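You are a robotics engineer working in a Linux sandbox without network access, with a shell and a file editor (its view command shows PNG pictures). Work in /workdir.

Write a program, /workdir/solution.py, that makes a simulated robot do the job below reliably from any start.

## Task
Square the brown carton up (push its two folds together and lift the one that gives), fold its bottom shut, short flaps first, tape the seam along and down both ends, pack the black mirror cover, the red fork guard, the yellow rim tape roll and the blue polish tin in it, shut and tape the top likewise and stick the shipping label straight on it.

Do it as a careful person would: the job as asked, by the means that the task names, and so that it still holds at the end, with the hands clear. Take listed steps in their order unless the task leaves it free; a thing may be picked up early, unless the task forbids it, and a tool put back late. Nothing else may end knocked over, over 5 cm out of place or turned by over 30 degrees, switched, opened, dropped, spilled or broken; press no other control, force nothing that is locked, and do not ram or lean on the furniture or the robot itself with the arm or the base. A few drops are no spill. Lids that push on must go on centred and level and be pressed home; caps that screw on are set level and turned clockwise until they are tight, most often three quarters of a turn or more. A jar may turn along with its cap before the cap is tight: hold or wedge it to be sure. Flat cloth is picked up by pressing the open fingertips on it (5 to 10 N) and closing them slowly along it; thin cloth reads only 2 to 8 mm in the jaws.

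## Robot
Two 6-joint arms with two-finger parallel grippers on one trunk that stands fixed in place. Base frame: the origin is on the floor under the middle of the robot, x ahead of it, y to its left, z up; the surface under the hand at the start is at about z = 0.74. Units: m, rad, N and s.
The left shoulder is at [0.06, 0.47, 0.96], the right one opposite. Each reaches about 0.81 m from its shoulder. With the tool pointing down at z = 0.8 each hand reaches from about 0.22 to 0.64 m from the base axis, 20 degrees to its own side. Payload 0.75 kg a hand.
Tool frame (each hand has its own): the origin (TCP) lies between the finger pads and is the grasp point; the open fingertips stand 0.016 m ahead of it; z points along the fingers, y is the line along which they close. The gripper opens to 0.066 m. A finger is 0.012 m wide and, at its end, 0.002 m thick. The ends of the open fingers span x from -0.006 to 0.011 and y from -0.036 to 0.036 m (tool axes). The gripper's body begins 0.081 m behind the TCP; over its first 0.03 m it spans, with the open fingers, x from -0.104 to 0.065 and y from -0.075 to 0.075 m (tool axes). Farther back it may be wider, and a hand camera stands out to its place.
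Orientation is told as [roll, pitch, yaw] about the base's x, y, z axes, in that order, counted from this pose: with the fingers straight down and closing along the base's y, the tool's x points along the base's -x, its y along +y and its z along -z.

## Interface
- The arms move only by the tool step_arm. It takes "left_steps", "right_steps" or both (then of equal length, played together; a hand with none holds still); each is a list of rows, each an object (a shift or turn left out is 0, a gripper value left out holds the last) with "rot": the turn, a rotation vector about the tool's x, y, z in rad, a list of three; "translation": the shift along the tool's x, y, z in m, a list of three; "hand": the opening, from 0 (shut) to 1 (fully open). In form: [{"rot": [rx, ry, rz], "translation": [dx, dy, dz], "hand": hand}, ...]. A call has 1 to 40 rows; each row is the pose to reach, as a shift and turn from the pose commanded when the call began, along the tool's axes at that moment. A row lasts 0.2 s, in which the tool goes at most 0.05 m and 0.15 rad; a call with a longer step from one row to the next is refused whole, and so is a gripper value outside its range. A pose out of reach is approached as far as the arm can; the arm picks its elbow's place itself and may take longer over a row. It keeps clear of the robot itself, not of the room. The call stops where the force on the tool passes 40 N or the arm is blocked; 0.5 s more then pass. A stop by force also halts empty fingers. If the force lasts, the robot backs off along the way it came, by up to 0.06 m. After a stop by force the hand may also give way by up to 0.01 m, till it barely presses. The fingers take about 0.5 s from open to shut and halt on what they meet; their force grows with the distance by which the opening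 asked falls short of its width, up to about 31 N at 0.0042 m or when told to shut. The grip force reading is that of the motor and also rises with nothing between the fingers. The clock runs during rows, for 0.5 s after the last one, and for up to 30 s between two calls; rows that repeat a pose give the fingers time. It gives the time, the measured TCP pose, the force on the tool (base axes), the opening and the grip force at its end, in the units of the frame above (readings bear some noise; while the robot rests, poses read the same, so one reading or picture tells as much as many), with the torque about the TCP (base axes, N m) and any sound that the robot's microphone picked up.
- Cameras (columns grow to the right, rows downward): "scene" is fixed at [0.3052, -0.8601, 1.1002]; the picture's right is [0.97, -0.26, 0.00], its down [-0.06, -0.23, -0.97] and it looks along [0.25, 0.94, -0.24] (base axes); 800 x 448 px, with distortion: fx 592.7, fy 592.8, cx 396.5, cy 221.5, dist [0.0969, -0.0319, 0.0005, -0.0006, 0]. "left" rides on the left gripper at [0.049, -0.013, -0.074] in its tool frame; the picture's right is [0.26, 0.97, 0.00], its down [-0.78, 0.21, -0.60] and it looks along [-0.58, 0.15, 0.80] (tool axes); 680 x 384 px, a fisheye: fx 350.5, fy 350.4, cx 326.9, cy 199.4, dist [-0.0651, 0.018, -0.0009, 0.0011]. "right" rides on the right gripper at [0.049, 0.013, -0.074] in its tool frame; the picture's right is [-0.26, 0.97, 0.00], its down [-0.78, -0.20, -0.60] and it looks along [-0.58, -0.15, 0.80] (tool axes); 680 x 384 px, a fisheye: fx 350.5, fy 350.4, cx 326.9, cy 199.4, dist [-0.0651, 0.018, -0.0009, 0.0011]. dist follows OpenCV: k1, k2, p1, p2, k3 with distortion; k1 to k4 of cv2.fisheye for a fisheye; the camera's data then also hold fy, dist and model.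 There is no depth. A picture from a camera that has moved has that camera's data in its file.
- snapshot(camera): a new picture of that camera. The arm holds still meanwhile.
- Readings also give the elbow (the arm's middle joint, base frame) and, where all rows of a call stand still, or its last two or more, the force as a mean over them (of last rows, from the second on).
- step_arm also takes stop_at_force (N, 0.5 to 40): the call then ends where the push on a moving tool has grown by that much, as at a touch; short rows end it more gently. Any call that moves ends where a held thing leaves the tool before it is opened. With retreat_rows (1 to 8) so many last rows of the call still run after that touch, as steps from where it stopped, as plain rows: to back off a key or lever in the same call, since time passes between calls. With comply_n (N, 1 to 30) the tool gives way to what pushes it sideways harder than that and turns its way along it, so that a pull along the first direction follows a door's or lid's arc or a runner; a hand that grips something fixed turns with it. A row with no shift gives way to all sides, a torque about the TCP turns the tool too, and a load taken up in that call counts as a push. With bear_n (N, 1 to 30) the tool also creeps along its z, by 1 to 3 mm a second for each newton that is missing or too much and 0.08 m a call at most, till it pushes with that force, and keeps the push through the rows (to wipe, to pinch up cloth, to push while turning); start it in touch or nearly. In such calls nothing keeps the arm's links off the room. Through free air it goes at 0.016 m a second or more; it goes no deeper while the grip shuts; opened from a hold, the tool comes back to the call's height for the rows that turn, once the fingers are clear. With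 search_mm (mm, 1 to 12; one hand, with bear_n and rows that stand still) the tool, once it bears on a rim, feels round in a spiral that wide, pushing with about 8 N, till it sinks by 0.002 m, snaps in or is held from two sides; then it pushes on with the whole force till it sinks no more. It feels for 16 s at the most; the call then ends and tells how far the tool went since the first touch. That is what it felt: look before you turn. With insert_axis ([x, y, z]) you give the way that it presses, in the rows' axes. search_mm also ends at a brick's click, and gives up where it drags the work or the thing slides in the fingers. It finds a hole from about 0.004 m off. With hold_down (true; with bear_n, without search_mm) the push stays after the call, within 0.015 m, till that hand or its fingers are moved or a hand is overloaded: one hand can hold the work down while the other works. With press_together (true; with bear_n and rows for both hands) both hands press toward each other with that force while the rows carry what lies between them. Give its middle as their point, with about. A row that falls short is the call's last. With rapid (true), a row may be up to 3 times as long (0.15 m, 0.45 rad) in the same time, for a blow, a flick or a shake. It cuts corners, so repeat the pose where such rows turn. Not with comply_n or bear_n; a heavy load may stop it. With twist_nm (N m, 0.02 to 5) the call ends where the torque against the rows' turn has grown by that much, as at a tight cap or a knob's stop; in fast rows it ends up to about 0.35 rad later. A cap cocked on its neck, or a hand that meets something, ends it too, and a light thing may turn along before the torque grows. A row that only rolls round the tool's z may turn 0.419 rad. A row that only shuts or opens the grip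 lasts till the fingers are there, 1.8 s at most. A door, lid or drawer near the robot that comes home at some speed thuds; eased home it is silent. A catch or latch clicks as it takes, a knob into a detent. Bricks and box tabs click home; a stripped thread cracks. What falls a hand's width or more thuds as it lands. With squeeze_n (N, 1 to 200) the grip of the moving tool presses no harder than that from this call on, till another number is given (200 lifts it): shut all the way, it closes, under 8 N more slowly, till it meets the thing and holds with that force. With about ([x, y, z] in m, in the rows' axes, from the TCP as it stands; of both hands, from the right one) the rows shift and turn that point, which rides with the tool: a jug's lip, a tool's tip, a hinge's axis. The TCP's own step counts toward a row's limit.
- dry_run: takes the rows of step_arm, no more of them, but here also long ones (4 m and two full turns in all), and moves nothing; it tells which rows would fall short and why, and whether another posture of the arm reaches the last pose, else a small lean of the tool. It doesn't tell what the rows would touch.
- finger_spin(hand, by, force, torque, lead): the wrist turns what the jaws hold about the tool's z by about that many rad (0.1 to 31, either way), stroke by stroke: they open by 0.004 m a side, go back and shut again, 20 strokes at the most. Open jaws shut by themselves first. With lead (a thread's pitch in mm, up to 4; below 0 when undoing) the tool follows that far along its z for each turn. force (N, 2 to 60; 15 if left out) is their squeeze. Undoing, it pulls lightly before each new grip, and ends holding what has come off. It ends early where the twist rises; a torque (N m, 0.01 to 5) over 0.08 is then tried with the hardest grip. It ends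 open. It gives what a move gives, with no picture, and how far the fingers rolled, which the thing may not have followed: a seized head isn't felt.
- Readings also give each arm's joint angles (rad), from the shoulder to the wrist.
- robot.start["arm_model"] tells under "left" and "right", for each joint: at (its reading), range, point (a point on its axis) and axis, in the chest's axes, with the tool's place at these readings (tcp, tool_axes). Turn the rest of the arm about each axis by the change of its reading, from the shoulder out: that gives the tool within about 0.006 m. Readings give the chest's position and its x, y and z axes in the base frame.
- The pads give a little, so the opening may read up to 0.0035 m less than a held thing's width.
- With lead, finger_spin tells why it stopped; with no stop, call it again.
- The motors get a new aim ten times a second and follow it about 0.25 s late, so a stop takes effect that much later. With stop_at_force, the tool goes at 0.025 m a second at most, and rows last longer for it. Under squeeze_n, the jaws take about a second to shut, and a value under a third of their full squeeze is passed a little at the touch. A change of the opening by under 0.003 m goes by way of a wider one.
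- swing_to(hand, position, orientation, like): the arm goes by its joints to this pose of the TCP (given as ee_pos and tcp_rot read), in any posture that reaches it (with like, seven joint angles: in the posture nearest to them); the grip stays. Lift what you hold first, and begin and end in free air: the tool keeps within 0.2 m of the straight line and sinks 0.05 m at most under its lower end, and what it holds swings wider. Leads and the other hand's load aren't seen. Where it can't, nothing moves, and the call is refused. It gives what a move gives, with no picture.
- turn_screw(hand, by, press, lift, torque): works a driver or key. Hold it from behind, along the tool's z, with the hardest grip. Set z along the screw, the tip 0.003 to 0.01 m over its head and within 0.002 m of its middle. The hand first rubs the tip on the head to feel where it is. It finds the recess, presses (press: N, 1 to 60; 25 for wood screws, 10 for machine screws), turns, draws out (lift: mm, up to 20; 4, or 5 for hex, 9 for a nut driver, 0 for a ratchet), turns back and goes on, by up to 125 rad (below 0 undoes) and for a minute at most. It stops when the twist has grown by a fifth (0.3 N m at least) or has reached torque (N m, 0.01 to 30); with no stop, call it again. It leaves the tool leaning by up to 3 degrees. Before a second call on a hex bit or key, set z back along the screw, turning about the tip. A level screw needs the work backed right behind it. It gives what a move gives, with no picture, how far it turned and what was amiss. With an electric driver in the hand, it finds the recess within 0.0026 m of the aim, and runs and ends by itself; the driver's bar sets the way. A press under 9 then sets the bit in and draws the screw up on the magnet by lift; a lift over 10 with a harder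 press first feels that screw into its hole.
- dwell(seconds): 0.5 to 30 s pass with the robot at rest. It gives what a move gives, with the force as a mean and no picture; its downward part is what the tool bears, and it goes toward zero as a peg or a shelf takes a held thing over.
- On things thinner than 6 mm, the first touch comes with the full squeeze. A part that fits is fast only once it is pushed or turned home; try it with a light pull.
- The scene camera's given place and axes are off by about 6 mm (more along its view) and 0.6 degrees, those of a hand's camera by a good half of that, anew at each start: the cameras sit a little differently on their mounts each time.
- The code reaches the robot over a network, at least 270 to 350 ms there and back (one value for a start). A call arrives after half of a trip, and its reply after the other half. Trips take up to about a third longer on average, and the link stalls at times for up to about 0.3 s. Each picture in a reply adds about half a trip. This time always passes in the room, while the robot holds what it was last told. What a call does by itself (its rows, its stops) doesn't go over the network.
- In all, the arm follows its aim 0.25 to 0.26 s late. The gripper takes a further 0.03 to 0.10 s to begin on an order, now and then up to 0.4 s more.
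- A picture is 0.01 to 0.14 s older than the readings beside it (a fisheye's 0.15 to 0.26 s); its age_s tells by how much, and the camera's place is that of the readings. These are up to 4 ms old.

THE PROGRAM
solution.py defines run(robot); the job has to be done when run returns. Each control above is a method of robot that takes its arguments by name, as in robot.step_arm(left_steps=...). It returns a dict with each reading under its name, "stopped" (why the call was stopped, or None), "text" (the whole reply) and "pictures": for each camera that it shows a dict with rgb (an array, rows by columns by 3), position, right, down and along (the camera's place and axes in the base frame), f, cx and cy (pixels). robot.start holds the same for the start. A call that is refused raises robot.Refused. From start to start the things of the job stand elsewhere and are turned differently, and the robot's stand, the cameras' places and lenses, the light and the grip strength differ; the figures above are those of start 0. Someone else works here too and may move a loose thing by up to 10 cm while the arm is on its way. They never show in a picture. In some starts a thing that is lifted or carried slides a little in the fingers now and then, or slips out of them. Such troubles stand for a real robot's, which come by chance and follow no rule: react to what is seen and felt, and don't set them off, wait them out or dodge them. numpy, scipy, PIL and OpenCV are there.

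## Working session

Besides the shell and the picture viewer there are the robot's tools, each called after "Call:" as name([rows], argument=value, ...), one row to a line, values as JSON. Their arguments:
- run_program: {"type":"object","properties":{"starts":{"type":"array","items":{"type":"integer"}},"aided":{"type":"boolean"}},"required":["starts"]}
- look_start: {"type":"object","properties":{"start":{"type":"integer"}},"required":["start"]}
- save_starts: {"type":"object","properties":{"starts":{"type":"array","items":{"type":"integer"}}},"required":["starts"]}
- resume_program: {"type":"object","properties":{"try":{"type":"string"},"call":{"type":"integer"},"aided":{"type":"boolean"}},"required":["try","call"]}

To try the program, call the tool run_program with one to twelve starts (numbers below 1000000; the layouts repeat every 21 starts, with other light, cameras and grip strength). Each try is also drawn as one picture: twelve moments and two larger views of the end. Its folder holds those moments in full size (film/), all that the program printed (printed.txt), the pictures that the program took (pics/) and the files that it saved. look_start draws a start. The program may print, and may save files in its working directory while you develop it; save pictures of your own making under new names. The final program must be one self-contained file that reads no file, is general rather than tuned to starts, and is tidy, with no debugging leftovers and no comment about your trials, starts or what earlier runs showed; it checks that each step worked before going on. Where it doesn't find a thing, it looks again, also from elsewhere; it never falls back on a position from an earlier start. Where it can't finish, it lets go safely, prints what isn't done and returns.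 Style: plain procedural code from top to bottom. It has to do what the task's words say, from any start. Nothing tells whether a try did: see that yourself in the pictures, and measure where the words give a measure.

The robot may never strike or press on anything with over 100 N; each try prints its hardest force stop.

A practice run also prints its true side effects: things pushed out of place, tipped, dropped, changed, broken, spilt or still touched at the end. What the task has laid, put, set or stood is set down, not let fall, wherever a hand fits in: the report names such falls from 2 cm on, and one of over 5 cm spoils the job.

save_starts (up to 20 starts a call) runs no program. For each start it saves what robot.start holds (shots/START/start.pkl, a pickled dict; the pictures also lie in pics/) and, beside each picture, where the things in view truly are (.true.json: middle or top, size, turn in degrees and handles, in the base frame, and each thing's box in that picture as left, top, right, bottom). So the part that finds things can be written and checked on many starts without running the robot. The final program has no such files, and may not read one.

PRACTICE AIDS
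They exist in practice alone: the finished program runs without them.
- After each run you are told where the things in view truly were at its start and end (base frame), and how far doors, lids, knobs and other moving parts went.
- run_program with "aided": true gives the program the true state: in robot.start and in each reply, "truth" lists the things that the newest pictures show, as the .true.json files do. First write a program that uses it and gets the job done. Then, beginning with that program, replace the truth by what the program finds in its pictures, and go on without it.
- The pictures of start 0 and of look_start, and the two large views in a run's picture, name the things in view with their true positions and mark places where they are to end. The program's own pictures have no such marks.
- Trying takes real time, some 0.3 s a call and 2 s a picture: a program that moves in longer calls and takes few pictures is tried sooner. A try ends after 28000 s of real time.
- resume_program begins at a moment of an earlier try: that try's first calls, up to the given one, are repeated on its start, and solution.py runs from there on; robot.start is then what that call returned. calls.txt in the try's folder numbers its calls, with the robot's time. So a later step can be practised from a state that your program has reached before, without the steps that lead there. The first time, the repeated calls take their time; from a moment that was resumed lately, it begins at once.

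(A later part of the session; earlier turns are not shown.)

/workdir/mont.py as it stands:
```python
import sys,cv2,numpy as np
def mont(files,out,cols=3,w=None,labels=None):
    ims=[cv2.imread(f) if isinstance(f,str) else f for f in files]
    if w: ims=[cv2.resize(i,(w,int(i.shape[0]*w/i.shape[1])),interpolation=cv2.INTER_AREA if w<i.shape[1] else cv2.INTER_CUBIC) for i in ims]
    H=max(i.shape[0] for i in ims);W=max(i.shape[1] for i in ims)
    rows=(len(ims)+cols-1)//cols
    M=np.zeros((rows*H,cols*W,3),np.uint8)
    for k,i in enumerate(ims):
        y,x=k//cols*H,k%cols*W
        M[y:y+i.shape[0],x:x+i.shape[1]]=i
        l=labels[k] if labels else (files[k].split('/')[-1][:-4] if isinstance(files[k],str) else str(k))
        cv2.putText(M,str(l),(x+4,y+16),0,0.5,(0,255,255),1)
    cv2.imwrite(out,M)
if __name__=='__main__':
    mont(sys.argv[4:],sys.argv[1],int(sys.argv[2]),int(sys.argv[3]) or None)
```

```bash
cd /workdir && cat src/b_vision.py && cat src/z_dev.py && cat cals.py && cat ex_lib.py && cat mk
```

```text
# ---------------------------------------------------------------- cameras

def nominal_mount(hand):
    s = SIDE[hand]
    along = unit(vec(-0.577, 0.153 * s, 0.802))
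    right = unit(np.cross(np.cross(along, vec(0.256 * s, 0.9666, 0)), along))
    return vec(0.0487, -0.0128 * s, -0.0738), np.column_stack([right, np.cross(along, right), along])


def mount(hand, error):
    p, R = nominal_mount(hand)
    return p + error[:3], from_rotvec(error[3:]) @ R


def camera_pose(view, offset, mount_error):
    p, R = forward(view.hand, view.joints + offset)
    at, axes = mount(view.hand, mount_error)
    return p + R @ at, R @ axes


def look(hand):
    """A picture from a hand's camera, with its true pose and its colours relative to the table's green."""
    picture = state.robot.snapshot(camera=hand)["pictures"][hand]
    at, axes = nominal_mount(hand)
    R = Rotation.from_matrix(np.column_stack([picture["right"], picture["down"], picture["along"]])).as_matrix() @ axes.T
    view = SimpleNamespace(hand=hand, lens=picture, joints=inverse(hand, (picture["position"] - R @ at, R), read_joints(hand)))
    view.pose = camera_pose(view, state.arm[hand].offset, state.arm[hand].mount)
    view.rgb = cv2.GaussianBlur(picture["rgb"].astype(np.float32), (0, 0), 0.8)
    logs = np.log(cv2.GaussianBlur(view.rgb, (0, 0), 0.9) + 4)
    tone = np.dstack([logs[..., 0] - logs[..., 1], logs[..., 2] - logs[..., 1], logs[..., 1]])
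    if hand not in state.white:
        green = (tone[..., 0] < -0.1) & (tone[..., 1] < -0.04) & (view.rgb[..., 1] > 45)
        state.white[hand] = np.median(tone[green], axis=0)
    view.tone = tone - state.white[hand].astype(np.float32)
    return view


def is_table(tone):
    return (np.hypot(tone[..., 0], tone[..., 1]) < 0.13) & (tone[..., 2] > -1.0)


def is_card(tone):
    return (tone[..., 0] > 0.37) & (tone[..., 0] < 0.66) & (tone[..., 1] < -0.05) & (tone[..., 1] > -0.4)


def project(view, points, pose=None):
    p, R = pose or view.pose
    c, k = view.lens, view.lens["dist"]
    Q = (np.atleast_2d(points) - p) @ R
    r = np.hypot(Q[:, 0], Q[:, 1]) + 1e-12
    t = np.arctan2(r, Q[:, 2])
    t2 = np.minimum(t * t, 2.5)
    s = t * (1 + t2 * (k[0] + t2 * (k[1] + t2 * (k[2] + t2 * k[3])))) / r
    return np.column_stack([Q[:, 0] * s * c["f"] + c["cx"], Q[:, 1] * s * c["fy"] + c["cy"]])


def rays(view, pixels):
    c, k = view.lens, view.lens["dist"]
    pixels = np.atleast_2d(pixels)
    x, y = (pixels[:, 0] - c["cx"]) / c["f"], (pixels[:, 1] - c["cy"]) / c["fy"]
    t = d = np.hypot(x, y) + 1e-12
    for _ in range(10):
        t = d / (1 + t ** 2 * (k[0] + t ** 2 * (k[1] + t ** 2 * (k[2] + t ** 2 * k[3]))))
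    return np.column_stack([x / d * np.sin(t), y / d * np.sin(t), np.cos(t)]) @ view.pose[1].T


def on_level(view, pixels, z):
    d = rays(view, pixels)
    return view.pose[0] + d * ((z - view.pose[0][2]) / np.minimum(d[:, 2], -1e-3))[:, None]


def sample(image, pixels, outside=0.0):
    """Picture values at an array of pixels (rows by columns by 2)."""
    pixels = pixels.astype(np.float32)
    return cv2.remap(image, pixels[..., 0], pixels[..., 1], cv2.INTER_LINEAR, borderValue=(outside,) * 3)


def dotted(lines, spacing=0.006):
    """Points along lines (from, to, outward) with each point's direction and outward side."""
    parts = []
    for a, b, out in lines:
        n = max(3, int(np.linalg.norm(b - a) / spacing))
        parts.append((np.linspace(a, b, n), np.tile(unit(b - a), (n, 1)), np.tile(out, (n, 1))))
    return [np.concatenate(column) for column in zip(*parts)]


def find_edges(view, dots, reach, strength, pose=None):
    """Seek the edge across each dot, up to `reach` pixels away. Gives its pixel, its normal and whether it was found.

    strength(rgb, tone) scores each place of the profiles, which run outward in half pixels."""
    points, along, out = dots
    middle = project(view, points, pose)
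    normal = (project(view, points + along * 1e-4, pose) - middle)[:, ::-1] * vec(1, -1)
    normal /= np.linalg.norm(normal, axis=1, keepdims=True) + 1e-12
    normal *= np.where(((project(view, points + out * 1e-4, pose) - middle) * normal).sum(1) < 0, -1, 1)[:, None]
    steps = np.arange(-reach - 8, reach + 8.1, 0.5)
    pixels = middle[:, None] + normal[:, None] * steps[None, :, None]
    score = strength(sample(view.rgb, pixels), sample(view.tone, pixels, -9.0))
    k, best = np.arange(len(points)), score[:, 16:-16].argmax(1) + 16
    a, b, c = score[k, best - 1], score[k, best], score[k, best + 1]
    fine = np.where((a > 0) & (c > 0), np.clip((a - c) / np.minimum(2 * (a - 2 * b + c), -1e-6), -1, 1), 0)
    return middle + normal * (steps[best] + 0.5 * fine)[:, None], normal, b > 1


def misfit(view, points, edges, pose=None):
    pixels, normal, found = edges
    return ((project(view, points, pose) - pixels) * normal).sum(1) * found


def ahead(profiles, pixels):
    """The profiles' values so many pixels farther out."""
    return np.roll(profiles, -int(2 * pixels), axis=1)


def fall(profiles):
    return ahead(profiles, -1) - ahead(profiles, 1)


def card_on_table(rgb, tone):
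    card, table = is_card(tone), is_table(tone)
    return fall(rgb[..., 0]) / 10 * (ahead(card, -3) & ahead(card, -5) & (ahead(table, 3) | ahead(table, 6)))


def finger_edge(rgb, tone):
    light = rgb.max(2)
    return -fall(light) / 8 * (ahead(tone[..., 2], -3) < -0.55)


# ---------------------------------------------------------------- calibration

def finger_dots():
    """Outline of the open fingertips, in the tool frame."""
    lines = []
    for s in (1, -1):
        back, a, b, pad = (vec(x, y * s, z) for x, y, z in ((0.014, 0.0487, -0.012), (0.0094, 0.0331, 0.016),
                                                          (-0.001, 0.033, 0.016), (-0.0116, 0.0359, -0.014)))
        lines += [(0.8 * a + 0.2 * b, 0.2 * a + 0.8 * b, vec(0, -s, 1)), (0.9 * b + 0.1 * pad, pad, vec(-1, -s, 0)),
                  (0.9 * a + 0.1 * back, back, vec(1, 0, 0.5))]
    return dotted(lines, 0.0015)


def flat_dots(place):
    """Outline of the flat carton's upper face; place is (x, y, heading from its right fold to its left)."""
    lines = [(vec(-0.1795, -0.045, 0.0128), vec(-0.1795, 0.045, 0.0128), -X)]
    for s in (1, -1):
        lines += [(vec(0.173, 0.123 * s, 0.0075), vec(0.037, 0.123 * s, 0.012), Y * s),
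                  (vec(0.023, 0.1266 * s, 0.0128), vec(-0.17, 0.1266 * s, 0.0128), Y * s),
                  (vec(0.1785, 0.055 * s, 0.0072), vec(0.1785, 0.118 * s, 0.0072), X),
                  (vec(-0.1756, 0.058 * s, 0.0128), vec(-0.1756, 0.12 * s, 0.0128), -X)]
    points, along, out = (a @ spin_z(np.radians(place[2])).T for a in dotted(lines))
    return points + vec(place[0], place[1], TABLE), along, out


def survey(views, test, z, cell=0.005):
    """A map of the table at height z: +1 where `test` holds, -1 where bare table shows. Rows go along x."""
    xs, ys = np.arange(0.05, 0.85, cell), np.arange(-0.55, 0.7, cell)
    grid = np.dstack([*np.meshgrid(xs, ys, indexing="ij"), np.full((len(xs), len(ys)), z)])
    votes = np.zeros(grid.shape[:2], np.float32)
    for view in views:
        tone = sample(view.tone, project(view, grid.reshape(-1, 3)).reshape(len(xs), len(ys), 2), -9.0)
        votes += test(tone).astype(np.float32) - is_table(tone)
    return np.sign(votes), grid


def rough_flat(views):
    """Where the flat carton lies, to a centimetre or two, or None."""
    votes, grid = survey(views, is_card, TABLE + 0.01)
    span = np.arange(-56, 57) * 0.005
    dx, dy = np.meshgrid(span, span, indexing="ij")
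    best = (0.3, None)
    for angle in range(30, 151, 3):
        a, b = unit(turn(Z, angle) @ X)[:2]
        beyond = np.maximum(np.abs(dx * a + dy * b) - 0.179, np.abs(dy * a - dx * b) - 0.125)
        kernel = (beyond < 0) - 0.7 * ((beyond > 0) & (beyond < 0.03))
        score = cv2.filter2D(votes, -1, (kernel / (beyond < 0).sum()).astype(np.float32), borderType=cv2.BORDER_CONSTANT)
        i, j = np.unravel_index(score.argmax(), score.shape)
        if score[i, j] > best[0]:
            best = (score[i, j], vec(grid[i, j, 0], grid[i, j, 1], angle))
    return best[1]


def facing(hand, R, target, distance):
    """The tool pose with axes R whose camera looks at `target`, drawn toward the shoulder till it is in reach."""
    at, axes = nominal_mount(hand)
    pose = placed(at + axes[:, 2] * distance, R, target)
    home = vec(0.33, 0.33 * SIDE[hand], 1.0)
    for t in np.linspace(0, 1, 21):
        trial = pose[0] + (home - pose[0]) * t, R
        if joint_room(inverse(hand, trial)) > 0.1:
            break
    return trial


def park(hand):
    move(hand, (vec(0.3, 0.42 * SIDE[hand], 1.04), DOWN))


def mount_shift(views):
    """How the camera sits on its hand, from the fingertips' outline in the mean of the pictures."""
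    mean = SimpleNamespace(lens=views[0].lens, rgb=np.mean([v.rgb for v in views], 0), tone=np.mean([v.tone for v in views], 0))
    dots, error = finger_dots(), np.zeros(6)
    for reach in (25, 14, 6, 3):
        edges = find_edges(mean, dots, reach, finger_edge, mount(views[0].hand, error))
        error = least_squares(lambda e: np.r_[misfit(mean, dots[0], edges, mount(views[0].hand, e)), e[:3] / 0.002, e[3:] / 0.003],
                              error, loss="soft_l1").x
    return error, lambda e: misfit(mean, dots[0], edges, mount(views[0].hand, e))


def fit_arms(views, place):
    """Joint offsets, camera mounts and the flat carton's place from pictures of it. Also gives each picture's fit."""
    fingers = {hand: mount_shift([v for v in views if v.hand == hand]) for hand in SIDE}
    part = {"left": slice(3, 15), "right": slice(15, 27)}
    spread = np.r_[np.radians([0.6, 0.6, 0.6, 2.5, 1.5, 3.0]), [0.004] * 3, [0.006] * 3]
    x = np.r_[place, np.zeros(6), fingers["left"][0], np.zeros(6), fingers["right"][0]]

    def pose(view, x):
        return camera_pose(view, x[part[view.hand]][:6], x[part[view.hand]][6:])

    def errors(x):
        points = flat_dots(x[:3])[0]
        return np.concatenate([misfit(v, points, e, pose(v, x)) * 0.5 for v, e in zip(views, edges)]
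                              + [np.r_[fingers[hand][1](x[part[hand]][6:]), x[part[hand]] / spread] for hand in SIDE])

    for reach in (45, 25, 12, 5, 3):
        dots = flat_dots(x[:3])
        edges = [find_edges(v, dots, reach, card_on_table, pose(v, x)) for v in views]
        x = least_squares(errors, x, loss="soft_l1", f_scale=max(1.0, reach / 10), max_nfev=8,
                          x_scale=np.r_[0.01, 0.01, 1, spread, spread]).x
    dots = flat_dots(x[:3])
    edges = [find_edges(v, dots, 20, card_on_table, pose(v, x)) for v in views]
    fits = [(np.abs(misfit(v, dots[0], e, pose(v, x)))[e[2]] < 2.5).sum() / max(e[2].sum(), 20) for v, e in zip(views, edges)]
    return x[:3], {hand: x[part[hand]] for hand in SIDE}, np.array(fits)


def overview():
    """Pictures of the whole table from above."""
    views = []
    for y, yaw in ((0.36, 0), (0.2, -35)):
        go({hand: [(vec(0.38, y * s, 1.06), turn(Z, yaw * s) @ turn(Y, 25) @ DOWN)] for hand, s in SIDE.items()}, rest=1)
        views += [look(hand) for hand in SIDE]
    return views


def calibrate():
    """Learn the arms' true joint angles and camera mounts from the flat carton. Gives the carton's place."""
    for hand in SIDE:
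        swing(hand, (vec(0.33, 0.36 * SIDE[hand], 1.06), DOWN))
    for _ in range(3):
        place = rough_flat(overview())
        if place is None:
            continue
        views = []
        for hand, s in SIDE.items():
            park("right" if hand == "left" else "left")
            for lean, pitch, roll in ((55, 0, -20), (50, -15, -90), (20, 15, -80), (5, 20, 0), (30, 0, 50), (60, 10, 60)):
                R = turn(X, -lean * s) @ turn(Y, pitch) @ DOWN @ turn(Z, roll * s)
                pose = facing(hand, R, vec(place[0], place[1], TABLE), 0.33)
                move(hand, (np.maximum(pose[0], vec(0.24, -1, 0.89)), R), rest=1)
                views.append(look(hand))
        park("right")
        place, arms, fits = fit_arms(views, place)
        if fits.min() > 0.6:
            for hand in SIDE:
                arm = state.arm[hand]
                arm.offset, arm.mount = arms[hand][:6], arms[hand][6:]
                arm.target = arm.target + arm.offset
            return place
    raise Trouble("the flat carton was not found")


# ================= DEV ONLY
import builtins, pickle, time
np.set_printoptions(precision=3, suppress=True, linewidth=170)
LOG = open('log.txt', 'w') if __name__ != 'dev' else None
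def log(*a):
    builtins.print(*a, file=LOG, flush=True)
DEV = SimpleNamespace(n=0, verbose=True, pics=[], servo=[])
class Spy:
    def __init__(self, robot): self.r = robot; self.start = robot.start; self.Refused = robot.Refused
    def __getattr__(self, name):
        def call(**kw):
            r = getattr(self.r, name)(**kw); DEV.n += 1; DEV.last = r
            keep={k:v for k,v in vars(state).items() if k not in ('robot','reply') and not k.startswith('view')}
            pickle.dump(keep,open('state_%d.pkl'%(BASE+DEV.n),'wb'))
            extra = [l for l in r['text'].split('\n') if not l.startswith(('t:', 'left_', 'right_', 'chest', 'left joints', 'right joints', 'taken', 'stops so far'))]
            if extra and name != 'snapshot': log('   !! #%d' % (BASE+DEV.n), extra)
            return r
        return call
def truth(r=None):
    return {t['name'].replace('brown carton ', ''): t for t in (r or DEV.last).get('truth', [])}
def show(tag='', what=('wall', 'flap', 'carton', 'gun'), hands='lr'):
    out = []
    for n, t in sorted(truth().items()):
        if not any(w in n for w in what): continue
        if 'now' in t: out.append('%s %d' % (''.join(w[0] for w in n.split()).upper(), t['now']))
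        else: out.append('%s %s y%d t%s' % (n.split()[-1], t.get('centre', t.get('top')), t['yaw'], t.get('tilt')))
    hs = []
    for h in SIDE:
        if h[0] in hands: hs.append('%s e%s F%s w%.0f' % (h[0].upper(), ((where(h)[0] - aim(h)[0]) * 1000).round(0).astype(int), np.round(state.reply[h + '_ft_force']).astype(int), width(h) * 1000))
    log('#%d %s' % (BASE+DEV.n, tag), ' '.join(hs), '|', ', '.join(out))
def snap(c='scene'):
    return state.robot.snapshot(camera=c)
def set_cal(cal):
    for h in SIDE:
        a = state.arm[h]; a.offset, a.mount = np.radians(cal[h][:6]), np.array(cal[h][6:]) / 1000; a.target = a.target + a.offset
def get_cal():
    return {h: np.r_[np.degrees(state.arm[h].offset), state.arm[h].mount * 1000].round(2).tolist() for h in SIDE}

_play=play
def play(c,g,o):
    r=_play(c,g,o)
    if r:
        for h in c:
            a=state.arm[h]; DEV.servo.append((h,read_joints(h),inverse(h,a.command,a.target),a.way.copy(),np.r_[state.reply[h+'_ft_force'],state.reply[h+'_moment']]))
        pickle.dump(DEV.servo,open('servo.pkl','wb'))
    return r
_look=look
def look(hand):
    v=_look(hand); DEV.pics.append(dict(n=DEV.n,hand=hand,pose=v.pose,joints=v.joints,lens={k:x for k,x in v.lens.items()},truth=DEV.last.get('truth',[]),white=state.white[hand],hands={h:where(h) for h in SIDE},widths={h:width(h) for h in SIDE}))
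    pickle.dump(DEV.pics[-1],open('view%03d.pkl'%DEV.n,'wb'))
    return v
def load_view(f):
    d=pickle.load(open(f,'rb')); v=SimpleNamespace(**d)
    v.rgb = cv2.GaussianBlur(v.lens["rgb"].astype(np.float32), (0, 0), 0.8)
    logs = np.log(cv2.GaussianBlur(v.rgb, (0, 0), 0.9) + 4)
    v.tone = (np.dstack([logs[..., 0] - logs[..., 1], logs[..., 2] - logs[..., 1], logs[..., 1]])-v.white).astype(np.float32)
    v.T={t['name'].replace('brown carton ', ''): t for t in v.truth}
    return v
def cs(d): return np.cos(np.radians(d)),np.sin(np.radians(d))
def theta():
    T=truth()
    for n in ('right wall','left wall'):
        if n in T: return T[n]['now']
    return 180-T['back wall']['now'] if 'back wall' in T else -1
def tips(opening):
    return np.array([[x,s*(0.033*opening+t),0.016] for x in(-0.001,0.0094) for s in(1,-1) for t in (0,0.002)])
def onfloor(point,R,p,opening):
    """point above p, lowest fingertip corner at p's height"""
    pose=placed(point,R,p); low=(tips(opening)@R.T)[:,2].min()+pose[0][2]
    return pose[0]+Z*(p[2]-low),R

SAVED=None; BASE=0
def resume(robot):
    begin(Spy(robot)); DEV.last=robot.start
    if SAVED: vars(state).update(pickle.loads(SAVED))
    else: set_cal(CAL[3][0])
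CAL={11:({'left':[1.05,0.37,-0.61,-2.57,-0.49,1.34,0.97,-1.52,1.82,3.51,-2.94,-1.37],'right':[-0.58,-0.06,-0.37,1.85,0.61,0.28,0.91,-1.44,4.12,-1.28,-4.73,-6.04]},[0.302,0.104,90.75]),
3:({'left':[-0.76,0.2,-0.32,-0.03,1.28,-1.99,-3.09,0.24,1.33,-8.44,-11.84,1.98],'right':[0.74,0.21,-0.37,0.5,-2.14,1.9,-0.84,-1.07,-3.13,2.68,-0.42,-4.31]},[0.381,0.074,90.9]),
6:({'left':[0.37,-0.08,0.39,-2.58,0.96,3.9,1.88,-0.67,-2.62,-0.43,1.41,-4.27],'right':[0.68,0.59,-1.08,0.24,-0.48,-0.6,-1.86,-0.82,-1.94,-6.53,-0.53,1.11]},[0.449,0.033,92.8])}
def boot(robot, need=None):
    begin(Spy(robot)); DEV.last=robot.start
    k=need
    cal,place=CAL[k]
    for hand in SIDE: swing(hand, (vec(0.33, 0.36 * SIDE[hand], 1.06), DOWN))
    set_cal(cal)
    return vec(*place)
def which(robot):
    t=truth(robot.start)['brown carton']; c=np.array(t['centre'])+0.075*turn(Z,t['yaw'])@X
    return min(CAL,key=lambda k:np.linalg.norm(np.array(CAL[k][1][:2])-c[:2]))
def square(place,top=93):
    c=vec(place[0],place[1],TABLE); u=turn(Z,place[2])@X; n=turn(Z,-90)@u
    A=c+0.179*u; C=c-0.179*u
    def H(s,p,el,F=0*Z): return (*placed(vec(-0.001,0,0.016),tool_axes(-s*u*cs(el)[0]-Z*cs(el)[1],s*u),p),F)
    a0=A+0.005*u+0.004*Z; c0=C+0.005*u+0.0075*Z
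    go({'left':[H(1,a0+0.12*Z,67),H(1,a0+0.02*Z,67)],'right':[H(-1,c0-0.015*u+0.12*Z,62),H(-1,c0-0.015*u+0.02*Z,62)]},{'left':0.75,'right':0.75})
    go({'left':[H(1,a0,67,-2*Z)],'right':[H(-1,c0-0.015*u,62)]},pace=0.008); show('down',())
    go({'left':[H(1,a0,67,-2*Z),H(1,a0,67,-6*u-2*Z)],'right':[H(-1,c0,62),H(-1,c0,62,6*u)]},pace=0.008)
    def st(t,load=1):
        B=c0-0.0075*Z+u*(0.15*max(cs(t)[0],0)+0.01*cs(t)[1])
        a=B+0.21*u+Z*np.interp(t,[15,30,70,105],[0.004,0.007,0.011,0.04]); k=B+0.15*(-cs(t)[0]*u+cs(t)[1]*Z)+0.002*Z
        F=unit(k-a)*min(16,4/cs(t)[1])*load
        return H(1,a,np.interp(t,[20,70,105],[67,48,25]),F-Z*np.interp(t,[10,30],[1,0])),H(-1,k,np.interp(t,[10,20,40,60,80,105],[62,66,76,83,89,92]),-F)
    def both(*ts,load=1):
        P=[st(t,load) for t in ts]
        go({'left':[p[0] for p in P],'right':[p[1] for p in P]},pace=0.012,rest=1); snap(); show('arc'+str(ts[-1]),('wall','carton'))
    both(8,15,20,30)
    both(40,50,60,70,80)
    both(top)
    go({h:[shifted(aim(h),s*0.03*u+0.01*Z),shifted(aim(h),s*0.05*u+0.1*Z)] for h,s in SIDE.items()}); snap(); show('free',('wall','carton'))
def hug(s,u,p,phi,e,F=0,extra=0*Z):
    """hand s on the wall whose outward normal is s*u; closing axis turned by phi about u, leaning by e"""
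    T=turn(u,phi); w=T@-Z
    R=tool_axes(-s*u*cs(e)[0]+w*cs(e)[1],-s*u*cs(e)[1]-w*cs(e)[0])
    tip=vec(np.interp(e,[-5,5],[-0.001,0.0094]),0,0.016)
    return (*placed(tip,R,p),-s*u*F+extra)
def diag(t): return np.sqrt(0.21**2+0.15**2+2*0.21*0.15*cs(t)[0])
def diamond(M,line,t,flip,e,F):
    """line: unit vector from right fold to left fold"""
    w=turn(line,flip)@unit(np.cross(line,np.cross(line,Z)))
    return {h:(*placed(vec(-0.001,0,0.016),tool_axes(-s*line*cs(e)[0]+w*cs(e)[1],s*line*cs(e)[1]+w*cs(e)[0]),M+s*line*(diag(t)/2-0.003)),-s*line*F) for h,s in SIDE.items()}
def G(tag,*Ps,what=('wall','carton'),**k):
    go({h:[p[h] for p in Ps] for h in SIDE},**k); snap(); show(tag,what)
def tipgap():
    a,b=[where(h)[0]+where(h)[1]@vec(-0.001,0,0.016) for h in SIDE]; return np.linalg.norm(a-b)
def crack(place,shift=0.018):
    c=vec(place[0],place[1],TABLE); u=turn(Z,place[2])@X; n=turn(Z,-90)@u; c=c-shift*n
    A=c+0.179*u; C=c-0.179*u
    def H(s,p,el,F=0*Z): return (*placed(vec(-0.001,0,0.016),tool_axes(-s*u*cs(el)[0]-Z*cs(el)[1],s*u),p),F)
    a0=A+0.005*u+0.004*Z; c0=C+0.005*u+0.0075*Z
    go({'left':[H(1,a0+0.12*Z,67),H(1,a0+0.02*Z,67)],'right':[H(-1,c0-0.015*u+0.12*Z,62),H(-1,c0-0.015*u+0.02*Z,62)]},{'left':0.75,'right':0.75})
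    go({'left':[H(1,a0,67,-2*Z)],'right':[H(-1,c0-0.015*u,62)]},pace=0.008); show('down',())
    go({'left':[H(1,a0,67,-2*Z),H(1,a0,67,-6*u-2*Z)],'right':[H(-1,c0,62),H(-1,c0,62,6*u)]},pace=0.008)
    def st(t,load=1):
        B=c0-0.0075*Z+u*(0.15*max(cs(t)[0],0)+0.01*cs(t)[1])
        a=B+0.21*u+Z*np.interp(t,[15,30,70,105],[0.004,0.007,0.011,0.04]); k=B+0.15*(-cs(t)[0]*u+cs(t)[1]*Z)+0.002*Z
        F=unit(k-a)*min(16,4/cs(t)[1])*load
        return {'left':H(1,a,np.interp(t,[20,70,105],[67,48,25]),F-Z*np.interp(t,[10,30],[1,0])),'right':H(-1,k,np.interp(t,[10,20,40,60,80,105],[62,66,76,83,89,92]),-F)}
    G('arc30',*[st(t) for t in (8,15,20,30)],pace=0.012,rest=1); log('gap',tipgap(),diag(theta()))
    return c,u,n
GUN_EL=52
GUN_TOOL=(vec(-0.036,-0.015,-0.003),tool_axes(vec(cs(GUN_EL)[0],0,-cs(GUN_EL)[1]),X))
ROLLER=vec(0.150,-0.044,0)
def gunpose(p,d,al,F=0*Z):
    """roller centre at p, travelling along d, handle leaning ahead by al"""
    hub=np.cross(Z,d); a=-d*cs(al)[1]-Z*cs(al)[0]; Rg=np.column_stack([a,np.cross(hub,a),hub])
    t=p+Rg@(GUN_TOOL[0]-ROLLER); w=3.7*Z
    return t,Rg@GUN_TOOL[1],np.r_[F+w,np.cross(p-t,F)+np.cross(Rg@(vec(0.03,0,0)-GUN_TOOL[0]),w)]
def box():
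    T=truth(); P={k:np.array(T[k]['centre']) for k in ('left wall','right wall','back wall','brown carton') if k in T}
    if 'left wall' in P and 'right wall' in P: c=(P['left wall']+P['right wall'])/2; u=unit(P['left wall']-P['right wall'])
    else: raise Trouble('no truth')
    return c,u
def flap_pose(H,out,beta,r,e,F=0):
    f=-out*cs(beta)[1]+Z*cs(beta)[0]; m=out*cs(beta)[0]+Z*cs(beta)[1]
    R=tool_axes(-out*cs(e)[0]-Z*cs(e)[1],out*cs(e)[1]-Z*cs(e)[0])
    x=0.0094 if beta>e else -0.001
    return (*placed(vec(x,0,0.016),R,H+(r+0.0094-x)*f+0.0035*m),-m*F)
def gun_fit():
    """gun frame in tool frame from truth -> sets GUN_TOOL"""
    global GUN_TOOL
    t=truth().get('red tape gun')
    if not t: log('no gun'); return
    p,R=where('right'); c=np.array(t['centre']); v=R.T@(c-np.array(t['handles'][0]))
    b=np.array([0,1.0,0])*np.sign(v[1]); a=unit(v*vec(1,0,1)); Rg=np.column_stack([a,b,np.cross(a,b)])
    GUN_TOOL=(-Rg.T@R.T@(c-p),Rg.T)
    log('   gun el %.1f skew %.1f'%(np.degrees(np.arctan2(a[0],a[2])),np.degrees(np.arcsin(v@b/np.linalg.norm(v)))),(GUN_TOOL[0]*1000).round(1),'roller',p+R@Rg@(ROLLER-GUN_TOOL[0]))
#!/bin/bash
# ./mk [run call]
cd /workdir; cat src/[a-y]*.py src/z_dev.py > dev.py; cat dev.py cals.py ex_lib.py exp.py > solution.py
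if [ -n "$1" ]; then python3 - $1 $2 >> solution.py <<'PY'
import sys,glob
f=glob.glob('runs/%s*/state_%s.pkl'%tuple(sys.argv[1:3]))
print('BASE=%s'%sys.argv[2])
if f: print('SAVED=%r'%open(f[0],'rb').read())
else: print('no saved state',file=sys.stderr)
PY
fi
python3 -m py_compile solution.py
```

```bash
cd /workdir && cat exp_tape1.py && echo ------- && cat exp.py && echo ------ && cat exp_sq.py && cat t10.py && cat sc.py lg last.py && ls runs
```

```text
def run(robot):
    resume(robot)
    W=('bottom flap','carton','tape')
    c=vec(0.357,-0.034,0.9205); d=turn(Z,160)@X; n=np.cross(d,Z); e=c-d*0.1085; f=c+d*0.1085
    look('right'); gun_fit()
    def L(h,F=0,at=0.06): return (*placed(vec(-0.001,0,0.016),tool_axes(-d*cs(60)[0]-Z*cs(60)[1],-d),c+at*d+h*Z),-F*Z)
    def step(tag,*P,pace=0.01):
        move('right',*P,pace=pace,rest=2); look('left'); snap(); show(tag,W); look('right'); gun_fit()
    H=0.004*Z
    step('corner',gunpose(e-d*0.004+H,d,0,2*d-3*Z),gunpose(e+0.006*d+H,d,0,-8*Z))
    step('top',gunpose(e+0.04*d+H,d,5,-8*Z))
    step('top',gunpose(e+0.08*d+H,d,10,-8*Z))
    step('top',gunpose(e+0.11*d+H,d,10,-8*Z))
    move('left',L(0),L(0.06,0,0.08),pace=0.01); snap(); show('let go',W)
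    def S(h,F=0,y=0.055): return (*placed(vec(0.0094,0,0.016),tool_axes(-n*cs(35)[0]-Z*cs(35)[1],n),c+y*n+h*Z),-F*Z)
    move('left',shifted(L(0.08,0,0.08),0.12*n)); swing('left',S(0.06,0,0.12),S(0)); look('left')
    move('left',S(0.02),S(0),S(0,12),pace=0.012); snap(); show('side',W)
    step('top',gunpose(e+0.16*d+H,d,30,-8*Z))
    step('top',gunpose(f+H,d,50,-8*Z))
    step('corner',gunpose(f+0.008*d,d,55,-4*Z-4*d),gunpose(f+0.008*d-0.015*Z,d,60,-5*d))
    step('down',gunpose(f+0.008*d-0.04*Z,d,60,-5*d))
    step('down',gunpose(f+0.008*d-0.065*Z,d,60,-5*d))
    for al in (45,30,15,0):
        step('cut',gunpose(f+0.008*d-0.065*Z,d,al,-3*d))
-------
def run(robot):
    boot(robot,3)
    h='left'; p=vec(0.444,0.308,0.761)
    move(h,(p+0.1*Z,DOWN),grip=1); move(h,(p,DOWN),pace=0.012); set_grip(h,0); move(h,(p+0.25*Z,DOWN))
    rng=np.random.default_rng(1); D=[]
    while len(D)<45:
        el=rng.uniform(0,100); hd=rng.uniform(-110,10); z=turn(Z,hd)@vec(cs(el)[0],0,-cs(el)[1])
        R=tool_axes(z,turn(Z,hd)@vec(-cs(el)[1],0,-cs(el)[0]))@turn(Z,rng.uniform(-120,120))
        p=vec(rng.uniform(0.3,0.58),rng.uniform(-0.05,0.4),rng.uniform(0.92,1.1))
        q0=state.arm[h].target; q=inverse(h,(p,R),q0)
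        if joint_room(q)<0.15: continue
        way=[forward(h,q0+(q-q0)*t) for t in np.linspace(0,1,12)[1:]]
        if min(w[0][2] for w in way)<0.9 or min(w[0][0] for w in way)<0.27 or min(w[0][1] for w in way)<-0.1: continue
        if not move(h,*way,rest=2): continue
        snap(h); t=truth().get('blue polish tin')
        if t: D.append((read_joints(h),t['centre'],state.arm[h].way.copy(),state.arm[h].target.copy()))
        pickle.dump(D,open('mocap.pkl','wb'))
------
def square(place):
    c=vec(place[0],place[1],TABLE); u=turn(Z,place[2])@X; n=turn(Z,-90)@u
    A=c+0.179*u; C=c-0.179*u
    def H(s,p,el,F=0*Z): return (*placed(vec(-0.001,0,0.016),tool_axes(-s*u*cs(el)[0]-Z*cs(el)[1],s*u),p),F)
    a0=A+0.005*u+0.004*Z; c0=C+0.005*u+0.0075*Z
    go({'left':[H(1,a0+0.12*Z,67)],'right':[H(-1,c0-0.015*u+0.12*Z,62)]},{'left':0.75,'right':0.75})
    go({'left':[H(1,a0+0.02*Z,67)],'right':[H(-1,c0-0.015*u+0.02*Z,62)]}); show('hover',())
    go({'left':[H(1,a0,67,-2*Z)],'right':[H(-1,c0-0.015*u,62)]},pace=0.008); show('down',())
    go({'left':[H(1,a0,67,-2*Z),H(1,a0,67,-6*u-2*Z)],'right':[H(-1,c0,62),H(-1,c0,62,6*u)]},pace=0.008); snap(); show('squeeze')
    def st(t,load=1):
        B=c0-0.0075*Z+u*(0.15*max(cs(t)[0],0)+0.01*cs(t)[1])
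        a=B+0.21*u+Z*np.interp(t,[15,30,70,105],[0.004,0.007,0.011,0.04]); k=B+0.15*(-cs(t)[0]*u+cs(t)[1]*Z)+0.002*Z
        F=unit(k-a)*min(16,4/cs(t)[1])*load
        return H(1,a,np.interp(t,[20,70,105],[67,48,25]),F-Z*np.interp(t,[10,30],[1,0])),H(-1,k,np.interp(t,[10,20,40,60,80,105],[62,66,76,83,89,92]),-F)
    def both(*ts,load=1):
        P=[st(t,load) for t in ts]
        go({'left':[p[0] for p in P],'right':[p[1] for p in P]},pace=0.012,rest=1); snap(); show('arc'+str(ts[-1]))
    both(8,15)
    both(20,30)
    both(40,50,60)
    both(70,80)
    both(90,100)
    both(105)
    both(95,85,75,load=0)
    state.robot.dwell(seconds=20); snap(); show('dwell')
def gun(robot):
    g=vec(0.364,-0.271,0.769)+vec(0.0,0,0); a=turn(Z,10)@X; b=np.cross(Z,a)
    el=52
    Rt=tool_axes(vec(cs(el)[0],0,-cs(el)[1]),-X); pt=vec(-0.036,-0.015,-0.003)
    def tool(Rg,o): return o+Rg@pt,Rg@Rt
    Rg=np.column_stack([a,b,Z]); P=tool(Rg,g)
    move('right',shifted(P,0.12*Z),grip=1); move('right',P,pace=0.015); snap(); show('down',('gun',),'r')
    set_grip('right',0); snap(); show('grip',('gun',),'r')
    move('right',(*shifted(P,0.15*Z),3*Z),pace=0.015,rest=3); look('right'); snap(); show('lift',('gun',),'r'); log(truth().get('red tape gun'))
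    RL=tool_axes(vec(0,-cs(60)[0],-cs(60)[1]),Y); pl=placed(vec(0.0094,0,0.016),RL,vec(0.37,0.19,0.749))
    move('left',shifted(pl,0.08*Z),grip=1); move('left',(*pl,-8*Z),pace=0.015)
    roller=vec(0.150,-0.044,0)
    def work(x,z,al,F=0*Z):
        aa=vec(cs(al)[1],0,-cs(al)[0]); Rg=np.column_stack([aa,np.cross(-Y,aa),-Y])
        return (*tool(Rg,vec(x,0.02,z+0.012)-Rg@roller),F+3*Z)
    def step(tag,*P,pace=0.01):
        move('right',*P,pace=pace,rest=2); look('left'); snap(); show(tag,('gun','carton'),'r'); log('    ',truth().get('red tape gun',{}).get('handles'),state.reply['right_moment'])
    step('over',work(0.47,0.85,30),pace=0.02)
    step('near',work(0.47,0.77,30))
    step('press',work(0.47,0.752,30,-6*Z))
    step('drag',work(0.42,0.752,30,-6*Z))
    step('drag',work(0.36,0.752,30,-6*Z))
    step('lift',work(0.33,0.78,30))
    step('tilt',work(0.33,0.78,-10))
    step('tilt',work(0.32,0.765,-35))
    step('away',work(0.30,0.85,-20))
def run(robot):
    k=which(robot); place=boot(robot,k)
    if k==6: square(place)
    else: gun(robot)
from dev import *
exec(open('ex_lib.py').read())
ROLLER=vec(0.1415,-0.049,0)
def path(c,hd,zt,a0,a1):
    d=turn(Z,hd)@X; c=vec(c[0],c[1],zt)
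    return [gunpose(c-d*0.14+0.02*Z,d,a0),gunpose(c-d*0.12-0.06*Z,d,a0),gunpose(c-d*0.115+0.012*Z,d,a0),gunpose(c+0.012*Z,d,a0+15),gunpose(c+d*0.115+0.01*Z,d,a1),gunpose(c+d*0.12-0.06*Z,d,a1),gunpose(c+d*0.12-0.06*Z,d,20),gunpose(c+d*0.15+0.03*Z,d,20)]
for name,sg,el in (('cam nose',1,55),('cam nose',1,70),('cam tail',-1,52)):
  GUN_TOOL=(vec(-0.042,-0.018,-0.008),tool_axes(vec(cs(el)[0],0,-cs(el)[1]),sg*X))
  for zt in (0.92,0.848):
    print(name,el,zt)
    for c in ((0.36,0),(0.39,-0.02),(0.39,0.03)):
        out=[]
        for hd in range(130,201,10):
            P=path(c,hd,zt,0,50); best=max((np.array(joint_path('right',P,f)) for f in (0,1)),key=lambda p:min(map(joint_room,p)))
            out.append('%5.2f/%.2f'%(min(map(joint_room,best)),np.abs(best[:,4]).min()))
        print(c,' '.join(out))
print(list(range(130,201,10)))
for sg,el in ((1,60),(-1,52)):
  GUN_TOOL=(vec(-0.042,-0.018,-0.008),tool_axes(vec(cs(el)[0],0,-cs(el)[1]),sg*X))
  for hd in (160,180): print(np.array(joint_path('right',path((0.39,0),hd,0.92,0,50),0))[::2].round(2))
import sys,glob,cv2
from mont import *
# usage: sc.py cols scale x0 x1 y0 y1 [from] [to] [run] : crops of scene pictures
a=sys.argv
d=sorted(glob.glob('runs/*'),key=lambda s:int(s.split('/')[1].split('_')[0]))[-1] if len(a)<10 else sorted(glob.glob('runs/%s*'%a[9]))[0]
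f=[x for x in sorted(glob.glob(d+'/pics/*scene*.png')) if '/000_' not in x]
f=f[int(a[7]) if len(a)>7 else 0:int(a[8]) if len(a)>8 else 999]; print(d,len(f))
x0,x1,y0,y1=map(int,a[3:7]); s=float(a[2])
ims=[cv2.resize(np.clip(cv2.imread(x)[y0:y1,x0:x1]*1.35,0,255).astype(np.uint8),None,fx=s,fy=s,interpolation=cv2.INTER_CUBIC if s>1 else cv2.INTER_AREA) for x in f]
mont(ims,'tmp/m1.png',int(a[1]),None,[x.split('/')[-1][:3] for x in f])
#!/bin/bash
d=$(ls -d /workdir/runs/* | sort -t/ -k4 -n | tail -1); [ -n "$2" ] && d=$(ls -d /workdir/runs/$2*|tail -1); echo $d; cat $d/log.txt | sed 's/[A-Z][BT]F -\?0, //g; s/BW [0-9]*, //; s/LW [0-9]*, //' | cut -c1-${1:-200}; tail -15 $d/printed.txt
import sys,glob,cv2
from mont import *
# usage: last.py pattern cols width [from] [to] [run]
d=sorted(glob.glob('runs/*'),key=lambda s:int(s.split('/')[1].split('_')[0]))[-1] if len(sys.argv)<7 else glob.glob('runs/%s*'%sys.argv[6])[0]
f=[x for x in sorted(glob.glob(d+'/pics/*%s*.png'%sys.argv[1].replace('all',''))) if '/000_' not in x]
a=int(sys.argv[4]) if len(sys.argv)>4 else 0
b=int(sys.argv[5]) if len(sys.argv)>5 else 999
f=f[a:b]; print(d,len(f))
mont(f,'tmp/m1.png',int(sys.argv[2]),int(sys.argv[3]))
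002_start1
003_start16
004_start18
005_start6
006_start3
007_start4
007_start6
008_start3
009_start11
009_start3
009_start6
010_start6
011_start6
012_start6
013_start11
013_start6
014_start3
014_start6
015_start11
015_start6
016_start11
016_start3
017_start3
017_start6
018_start3
019_start3
020_start3
021_start3
022_start3
023_start3
024_start3
025_start3
026_start3
027_start3
028_start3
029_start3
030_start3
031_start3
032_start3
033_start3
034_start3
```

View /workdir/start0/pics/000_scene.png

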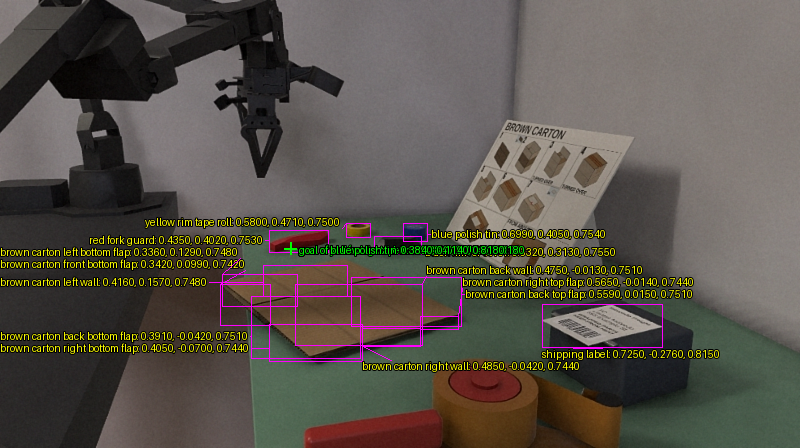

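```bash
cd /workdir && ./lg 230 032 | head -70; ./lg 230 033 | head -70; ls runs/033_start3 | head -30; ls runs/033_start3/pics | head -80
```

```text
/workdir/runs/032_start3
   gun el 68.5 skew 9.9 [-38.2 -13.1  -8.3] roller [ 0.52  -0.288  0.91 ]
   gun el 54.6 skew 10.5 [-45.  -15.8 -20.4] roller [ 0.513 -0.174  0.961]
#161 hold L e[-1  0 -2] F[ 0 -1 15] w66 R e[ 1  0 -3] F[ 7  0 -4] w22 | BBF 90, carton [0.385, 0.038, 0.866] y160 t90, FBF 90, LBF 90, gun [0.54, -0.222, 1.108] y70 t103, RBF 90, roll [0.571, 0.298, 0.75] y113 t0
#164 over L e[-1  0 -2] F[ 1 -2 16] w66 R e[-2  2  2] F[ 7  3 -2] w22 | BBF 90, carton [0.385, 0.038, 0.866] y160 t90, FBF 90, LBF 90, gun [0.547, -0.103, 1.031] y-37 t90, RBF 90, roll [0.571, 0.298, 0.75] y113 t0
   gun el 55.6 skew 10.5 [-47.4 -17.4 -20.9] roller [ 0.506 -0.09   0.881]
#168 near L e[-1  0 -2] F[ 1 -1 16] w66 R e[ 2  1 -5] F[ 9  5 -4] w22 | BBF 90, carton [0.385, 0.038, 0.866] y160 t90, FBF 90, LBF 90, gun [0.52, -0.091, 1.006] y169 t90, RBF 90, roll [0.571, 0.298, 0.75] y113 t0
   gun el 55.3 skew 10.0 [-46.7 -16.7 -19.7] roller [ 0.478 -0.076  0.856]
#172 press L e[-1  0 -2] F[ 0  0 17] w66 R e[ 2  2 -3] F[12  2 -3] w22 | BBF 90, carton [0.385, 0.038, 0.866] y160 t90, FBF 90, LBF 90, gun [0.514, -0.089, 1.007] y-14 t90, RBF 90, roll [0.571, 0.298, 0.75] y113 t0
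   gun el 54.9 skew 15.7 [-46.  -21.2 -19.7] roller [ 0.465 -0.068  0.86 ]
   !! #174 ['heard: rip']
#176 up L e[-1  0 -2] F[ 0 -2 17] w66 R e[ 2 -1 -7] F[ 6 -2 -9] w23 | BBF 90, carton [0.385, 0.038, 0.866] y160 t90, FBF 90, LBF 90, gun [0.511, -0.091, 1.033] y-31 t90, RBF 90, roll [0.571, 0.298, 0.75] y113 t0
   gun el 54.1 skew 17.0 [-44.5 -22.1 -20.2] roller [ 0.463 -0.07   0.887]
   !! #178 ['heard: rip']
#180 up L e[-1  0 -2] F[ 2 -2 16] w66 R e[ 0  3 -2] F[ 3 -2 -4] w23 | BBF 90, carton [0.385, 0.038, 0.866] y160 t90, FBF 90, LBF 90, gun [0.507, -0.086, 1.067] y-31 t89, RBF 90, roll [0.571, 0.298, 0.75] y113 t0
   gun el 54.4 skew 16.6 [-45.1 -21.2 -19.5] roller [ 0.458 -0.066  0.92 ]
#184 corner L e[-1  0 -2] F[ 1 -1 16] w66 R e[  7  -4 -13] F[8 4 0] w22 | BBF 90, carton [0.385, 0.038, 0.866] y160 t90, FBF 90, LBF 90, gun [0.506, -0.09, 1.066] y3 t91, RBF 90, roll [0.571, 0.298, 0.75] y113 t0
   gun el 52.1 skew 13.2 [-47.4 -19.1 -20.9] roller [ 0.467 -0.073  0.917]
   !! #186 ['heard: rip']
#188 top L e[-1  0 -2] F[ 1 -1 16] w66 R e[ 2  0 -8] F[8 4 1] w22 | BBF 90, carton [0.385, 0.038, 0.866] y160 t90, FBF 90, LBF 90, gun [0.451, -0.067, 1.076] y-24 t90, RBF 90, roll [0.571, 0.298, 0.75] y113 t0
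   gun el 51.3 skew 11.0 [-48.8 -17.4 -20.5] roller [ 0.422 -0.057  0.923]
#192 top L e[-1  0 -2] F[ 1 -1 16] w66 R e[ 0  0 -9] F[6 6 0] w22 | BBF 90, carton [0.385, 0.038, 0.866] y160 t90, FBF 90, LBF 90, gun [0.4, -0.05, 1.079] y-29 t88, RBF 90, roll [0.571, 0.298, 0.75] y113 t0
   gun el 52.1 skew 10.6 [-48.9 -17.4 -19.7] roller [ 0.381 -0.049  0.924]
/workdir/runs/033_start3
   gun el 62.0 skew 12.2 [-48.1 -18.3 -20.2] roller [ 0.452 -0.102  0.92 ]
#188 corner L e[-1  0 -1] F[ 1 -2 18] w66 R e[  8  -6 -10] F[9 4 2] w22 | BBF 90, carton [0.385, 0.038, 0.866] y160 t90, FBF 90, LBF 90, gun [0.503, -0.093, 1.068] y-82 t84, RBF 90, roll [0.571, 0.298, 0.75] y113 t0
   gun el 65.8 skew 11.6 [-46.9 -17.9 -19. ] roller [ 0.462 -0.092  0.917]
#192 top L e[-1  0 -1] F[ 0 -1 17] w66 R e[ 22 -17 -22] F[12  2 -3] w23 | BBF 90, carton [0.385, 0.038, 0.866] y160 t90, FBF 90, LBF 90, gun [0.477, -0.088, 1.059] y-30 t87, RBF 90, roll [0.571, 0.298, 0.75] y113 t0
   gun el 64.6 skew 17.6 [-45.6 -22.5 -18.7] roller [ 0.453 -0.084  0.905]
#196 top L e[-6 -1 -2] F[-2 -1 17] w66 R e[ 0  0 -1] F[3 2 5] w23 | BBF 90, carton [0.38, 0.037, 0.866] y160 t90, FBF 90, LBF 90, gun [0.401, -0.055, 1.08] y-41 t81, RBF 90, roll [0.571, 0.298, 0.75] y113 t0
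   gun el 70.3 skew 16.6 [-47.8 -24.1 -18.3] roller [ 0.383 -0.065  0.925]
#200 top L e[-6 -1 -2] F[-3  0 17] w66 R e[ 3 -2  1] F[4 4 5] w20 | BBF 90, carton [0.38, 0.037, 0.866] y160 t90, FBF 90, LBF 90, gun [0.369, -0.044, 1.079] y-53 t82, RBF 90, roll [0.571, 0.298, 0.75] y113 t0
   gun el 75.8 skew 10.8 [-50.4 -19.  -17.8] roller [ 0.349 -0.052  0.924]
#203 let go L e[ 0  0 -4] F[ 1  0 -2] w66 R e[ 2 -2  1] F[3 2 5] w20 | BBF 90, carton [0.38, 0.037, 0.866] y160 t90, FBF 86, LBF 90, gun [0.369, -0.045, 1.079] y-53 t82, RBF 90, roll [0.571, 0.298, 0.75] y113 t0
#208 side L e[-1  0 -2] F[ 0  0 15] w66 R e[ 2 -2  1] F[3 3 3] w20 | BBF 90, carton [0.38, 0.037, 0.866] y160 t90, FBF 90, LBF 90, gun [0.368, -0.045, 1.079] y-53 t82
   !! #209 ["right hand out of reach, approached as far as the arm can: row 6 (row 6: the arm can't take that pose from this posture; short by 0.005 m and 0.035 rad)"]
#211 top L e[-1  0 -2] F[-1  0 16] w66 R e[0 0 0] F[4 2 3] w20 | BBF 90, carton [0.38, 0.037, 0.866] y160 t90, FBF 90, LBF 90, gun [0.33, -0.028, 1.081] y-35 t84
   gun el 76.7 skew 10.5 [-50.2 -19.3 -17.4] roller [ 0.332 -0.039  0.925]
   !! #213 ['heard: rip, rip']
#215 top L e[-1  0 -2] F[ 0  1 17] w66 R e[ -7  -2 -12] F[ 1 -6 -4] w20 | BBF 90, carton [0.38, 0.037, 0.866] y160 t90, FBF 90, LBF 90, gun [0.165, 0.034, 1.032] y-21 t87
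   gun el 74.8 skew 7.2 [-52.7 -16.7 -14.8] roller [0.229 0.013 0.891]
#219 corner L e[-2  0 -2] F[ 0  0 15] w66 R e[ 3 -2  6] F[-3  1 -2] w21 | BBF 90, carton [0.38, 0.037, 0.866] y160 t90, FBF 90, LBF 90, gun [0.149, 0.038, 1.026] y-24 t86
   gun el 77.3 skew 5.5 [-55.2 -14.1 -15. ] roller [ 0.255 -0.009  0.921]
#223 down L e[-2  0 -2] F[ 0  1 16] w66 R e[4 0 8] F[-3  2 -1] w21 | BBF 90, carton [0.38, 0.037, 0.866] y160 t90, FBF 90, LBF 90, gun [0.149, 0.041, 1.007] y-23 t88
   gun el 79.1 skew 4.9 [-54.4 -13.9 -15. ] roller [ 0.257 -0.005  0.903]
#227 down L e[-2  0 -2] F[ 0  0 16] w66 R e[3 1 8] F[-3  2  0] w21 | BBF 90, carton [0.38, 0.037, 0.866] y160 t90, FBF 90, LBF 90, gun [0.149, 0.042, 0.981] y-22 t89
   gun el 80.3 skew 5.5 [-54.2 -13.8 -15.4] roller [ 0.257 -0.002  0.877]
#231 cut L e[-2  0 -2] F[ 0  1 16] w66 R e[3 0 3] F[-2  7 -6] w21 | BBF 90, carton [0.38, 0.037, 0.866] y160 t90, FBF 90, LBF 90, gun [0.181, 0.03, 1.0] y-21 t90
   gun el 80.5 skew 5.2 [-53.7 -13.7 -16.3] roller [0.26  0.    0.869]
   !! #233 ['heard: snap']
#235 cut L e[-2  0 -2] F[ 0  1 16] w66 R e[-4  2  5] F[-3  7 -6] w21 | BBF 90, carton [0.38, 0.037, 0.866] y160 t90, FBF 90, LBF 90, gun [0.211, 0.018, 1.015] y-21 t90
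   gun el 82.2 skew 5.5 [-54.  -13.9 -16.9] roller [ 0.255 -0.001  0.866]
#239 cut L e[-2  0 -2] F[ 0  0 16] w66 R e[-13   4  12] F[-4  8 -2] w21 | BBF 90, carton [0.38, 0.037, 0.866] y160 t90, FBF 90, LBF 90, gun [0.241, 0.007, 1.026] y-18 t91
   gun el 84.2 skew 6.1 [-53.2 -14.  -18.1] roller [0.246 0.004 0.87 ]
#243 cut L e[-2 -1 -2] F[-1  0 16] w66 R e[-14   6  20] F[-8 -3  3] w21 | BBF 90, carton [0.38, 0.038, 0.866] y160 t90, FBF 90, LBF 90, gun [0.275, -0.004, 1.027] y140 t91
   gun el 87.0 skew 4.2 [-52.7 -11.7 -19.1] roller [0.24  0.009 0.875]
calls.txt
film
film.png
log.txt
pics
printed.txt
servo.pkl
solution.py
state_185.pkl
state_186.pkl
state_187.pkl
state_188.pkl
state_189.pkl
state_190.pkl
state_191.pkl
state_192.pkl
state_193.pkl
state_194.pkl
state_195.pkl
state_196.pkl
state_197.pkl
state_198.pkl
state_199.pkl
state_200.pkl
state_201.pkl
state_202.pkl
state_203.pkl
state_204.pkl
state_205.pkl
state_206.pkl
219_scene.json
219_scene.png
220_right.json
220_right.png
222_left.json
222_left.png
223_scene.json
223_scene.png
224_right.json
224_right.png
226_left.json
226_left.png
227_scene.json
227_scene.png
228_right.json
228_right.png
230_left.json
230_left.png
231_scene.json
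231_scene.png
232_right.json
232_right.png
234_left.json
234_left.png
235_scene.json
235_scene.png
236_right.json
236_right.png
238_scene.json
238_scene.png
241_left.json
241_left.png
243_scene.json
243_scene.png
245_left.json
245_left.png
246_scene.json
246_scene.png
247_right.json
247_right.png
249_left.json
249_left.png
250_scene.json
250_scene.png
251_right.json
251_right.png
253_left.json
253_left.png
254_scene.json
254_scene.png
255_right.json
255_right.png
257_left.json
257_left.png
258_scene.json
258_scene.png
259_right.json
259_right.png
261_left.json
261_left.png
262_scene.json
262_scene.png
263_right.json
263_right.png
265_left.json
265_left.png
266_scene.json
266_scene.png
267_right.json
267_right.png
269_left.json
269_left.png
270_scene.json
270_scene.png
271_right.json
271_right.png
273_left.json
273_left.png
274_scene.json
274_scene.png
```

```bash
cd /workdir && python3 sc.py 4 1.0 150 600 0 400 0 16 033
```

```text
runs/033_start3 16
```

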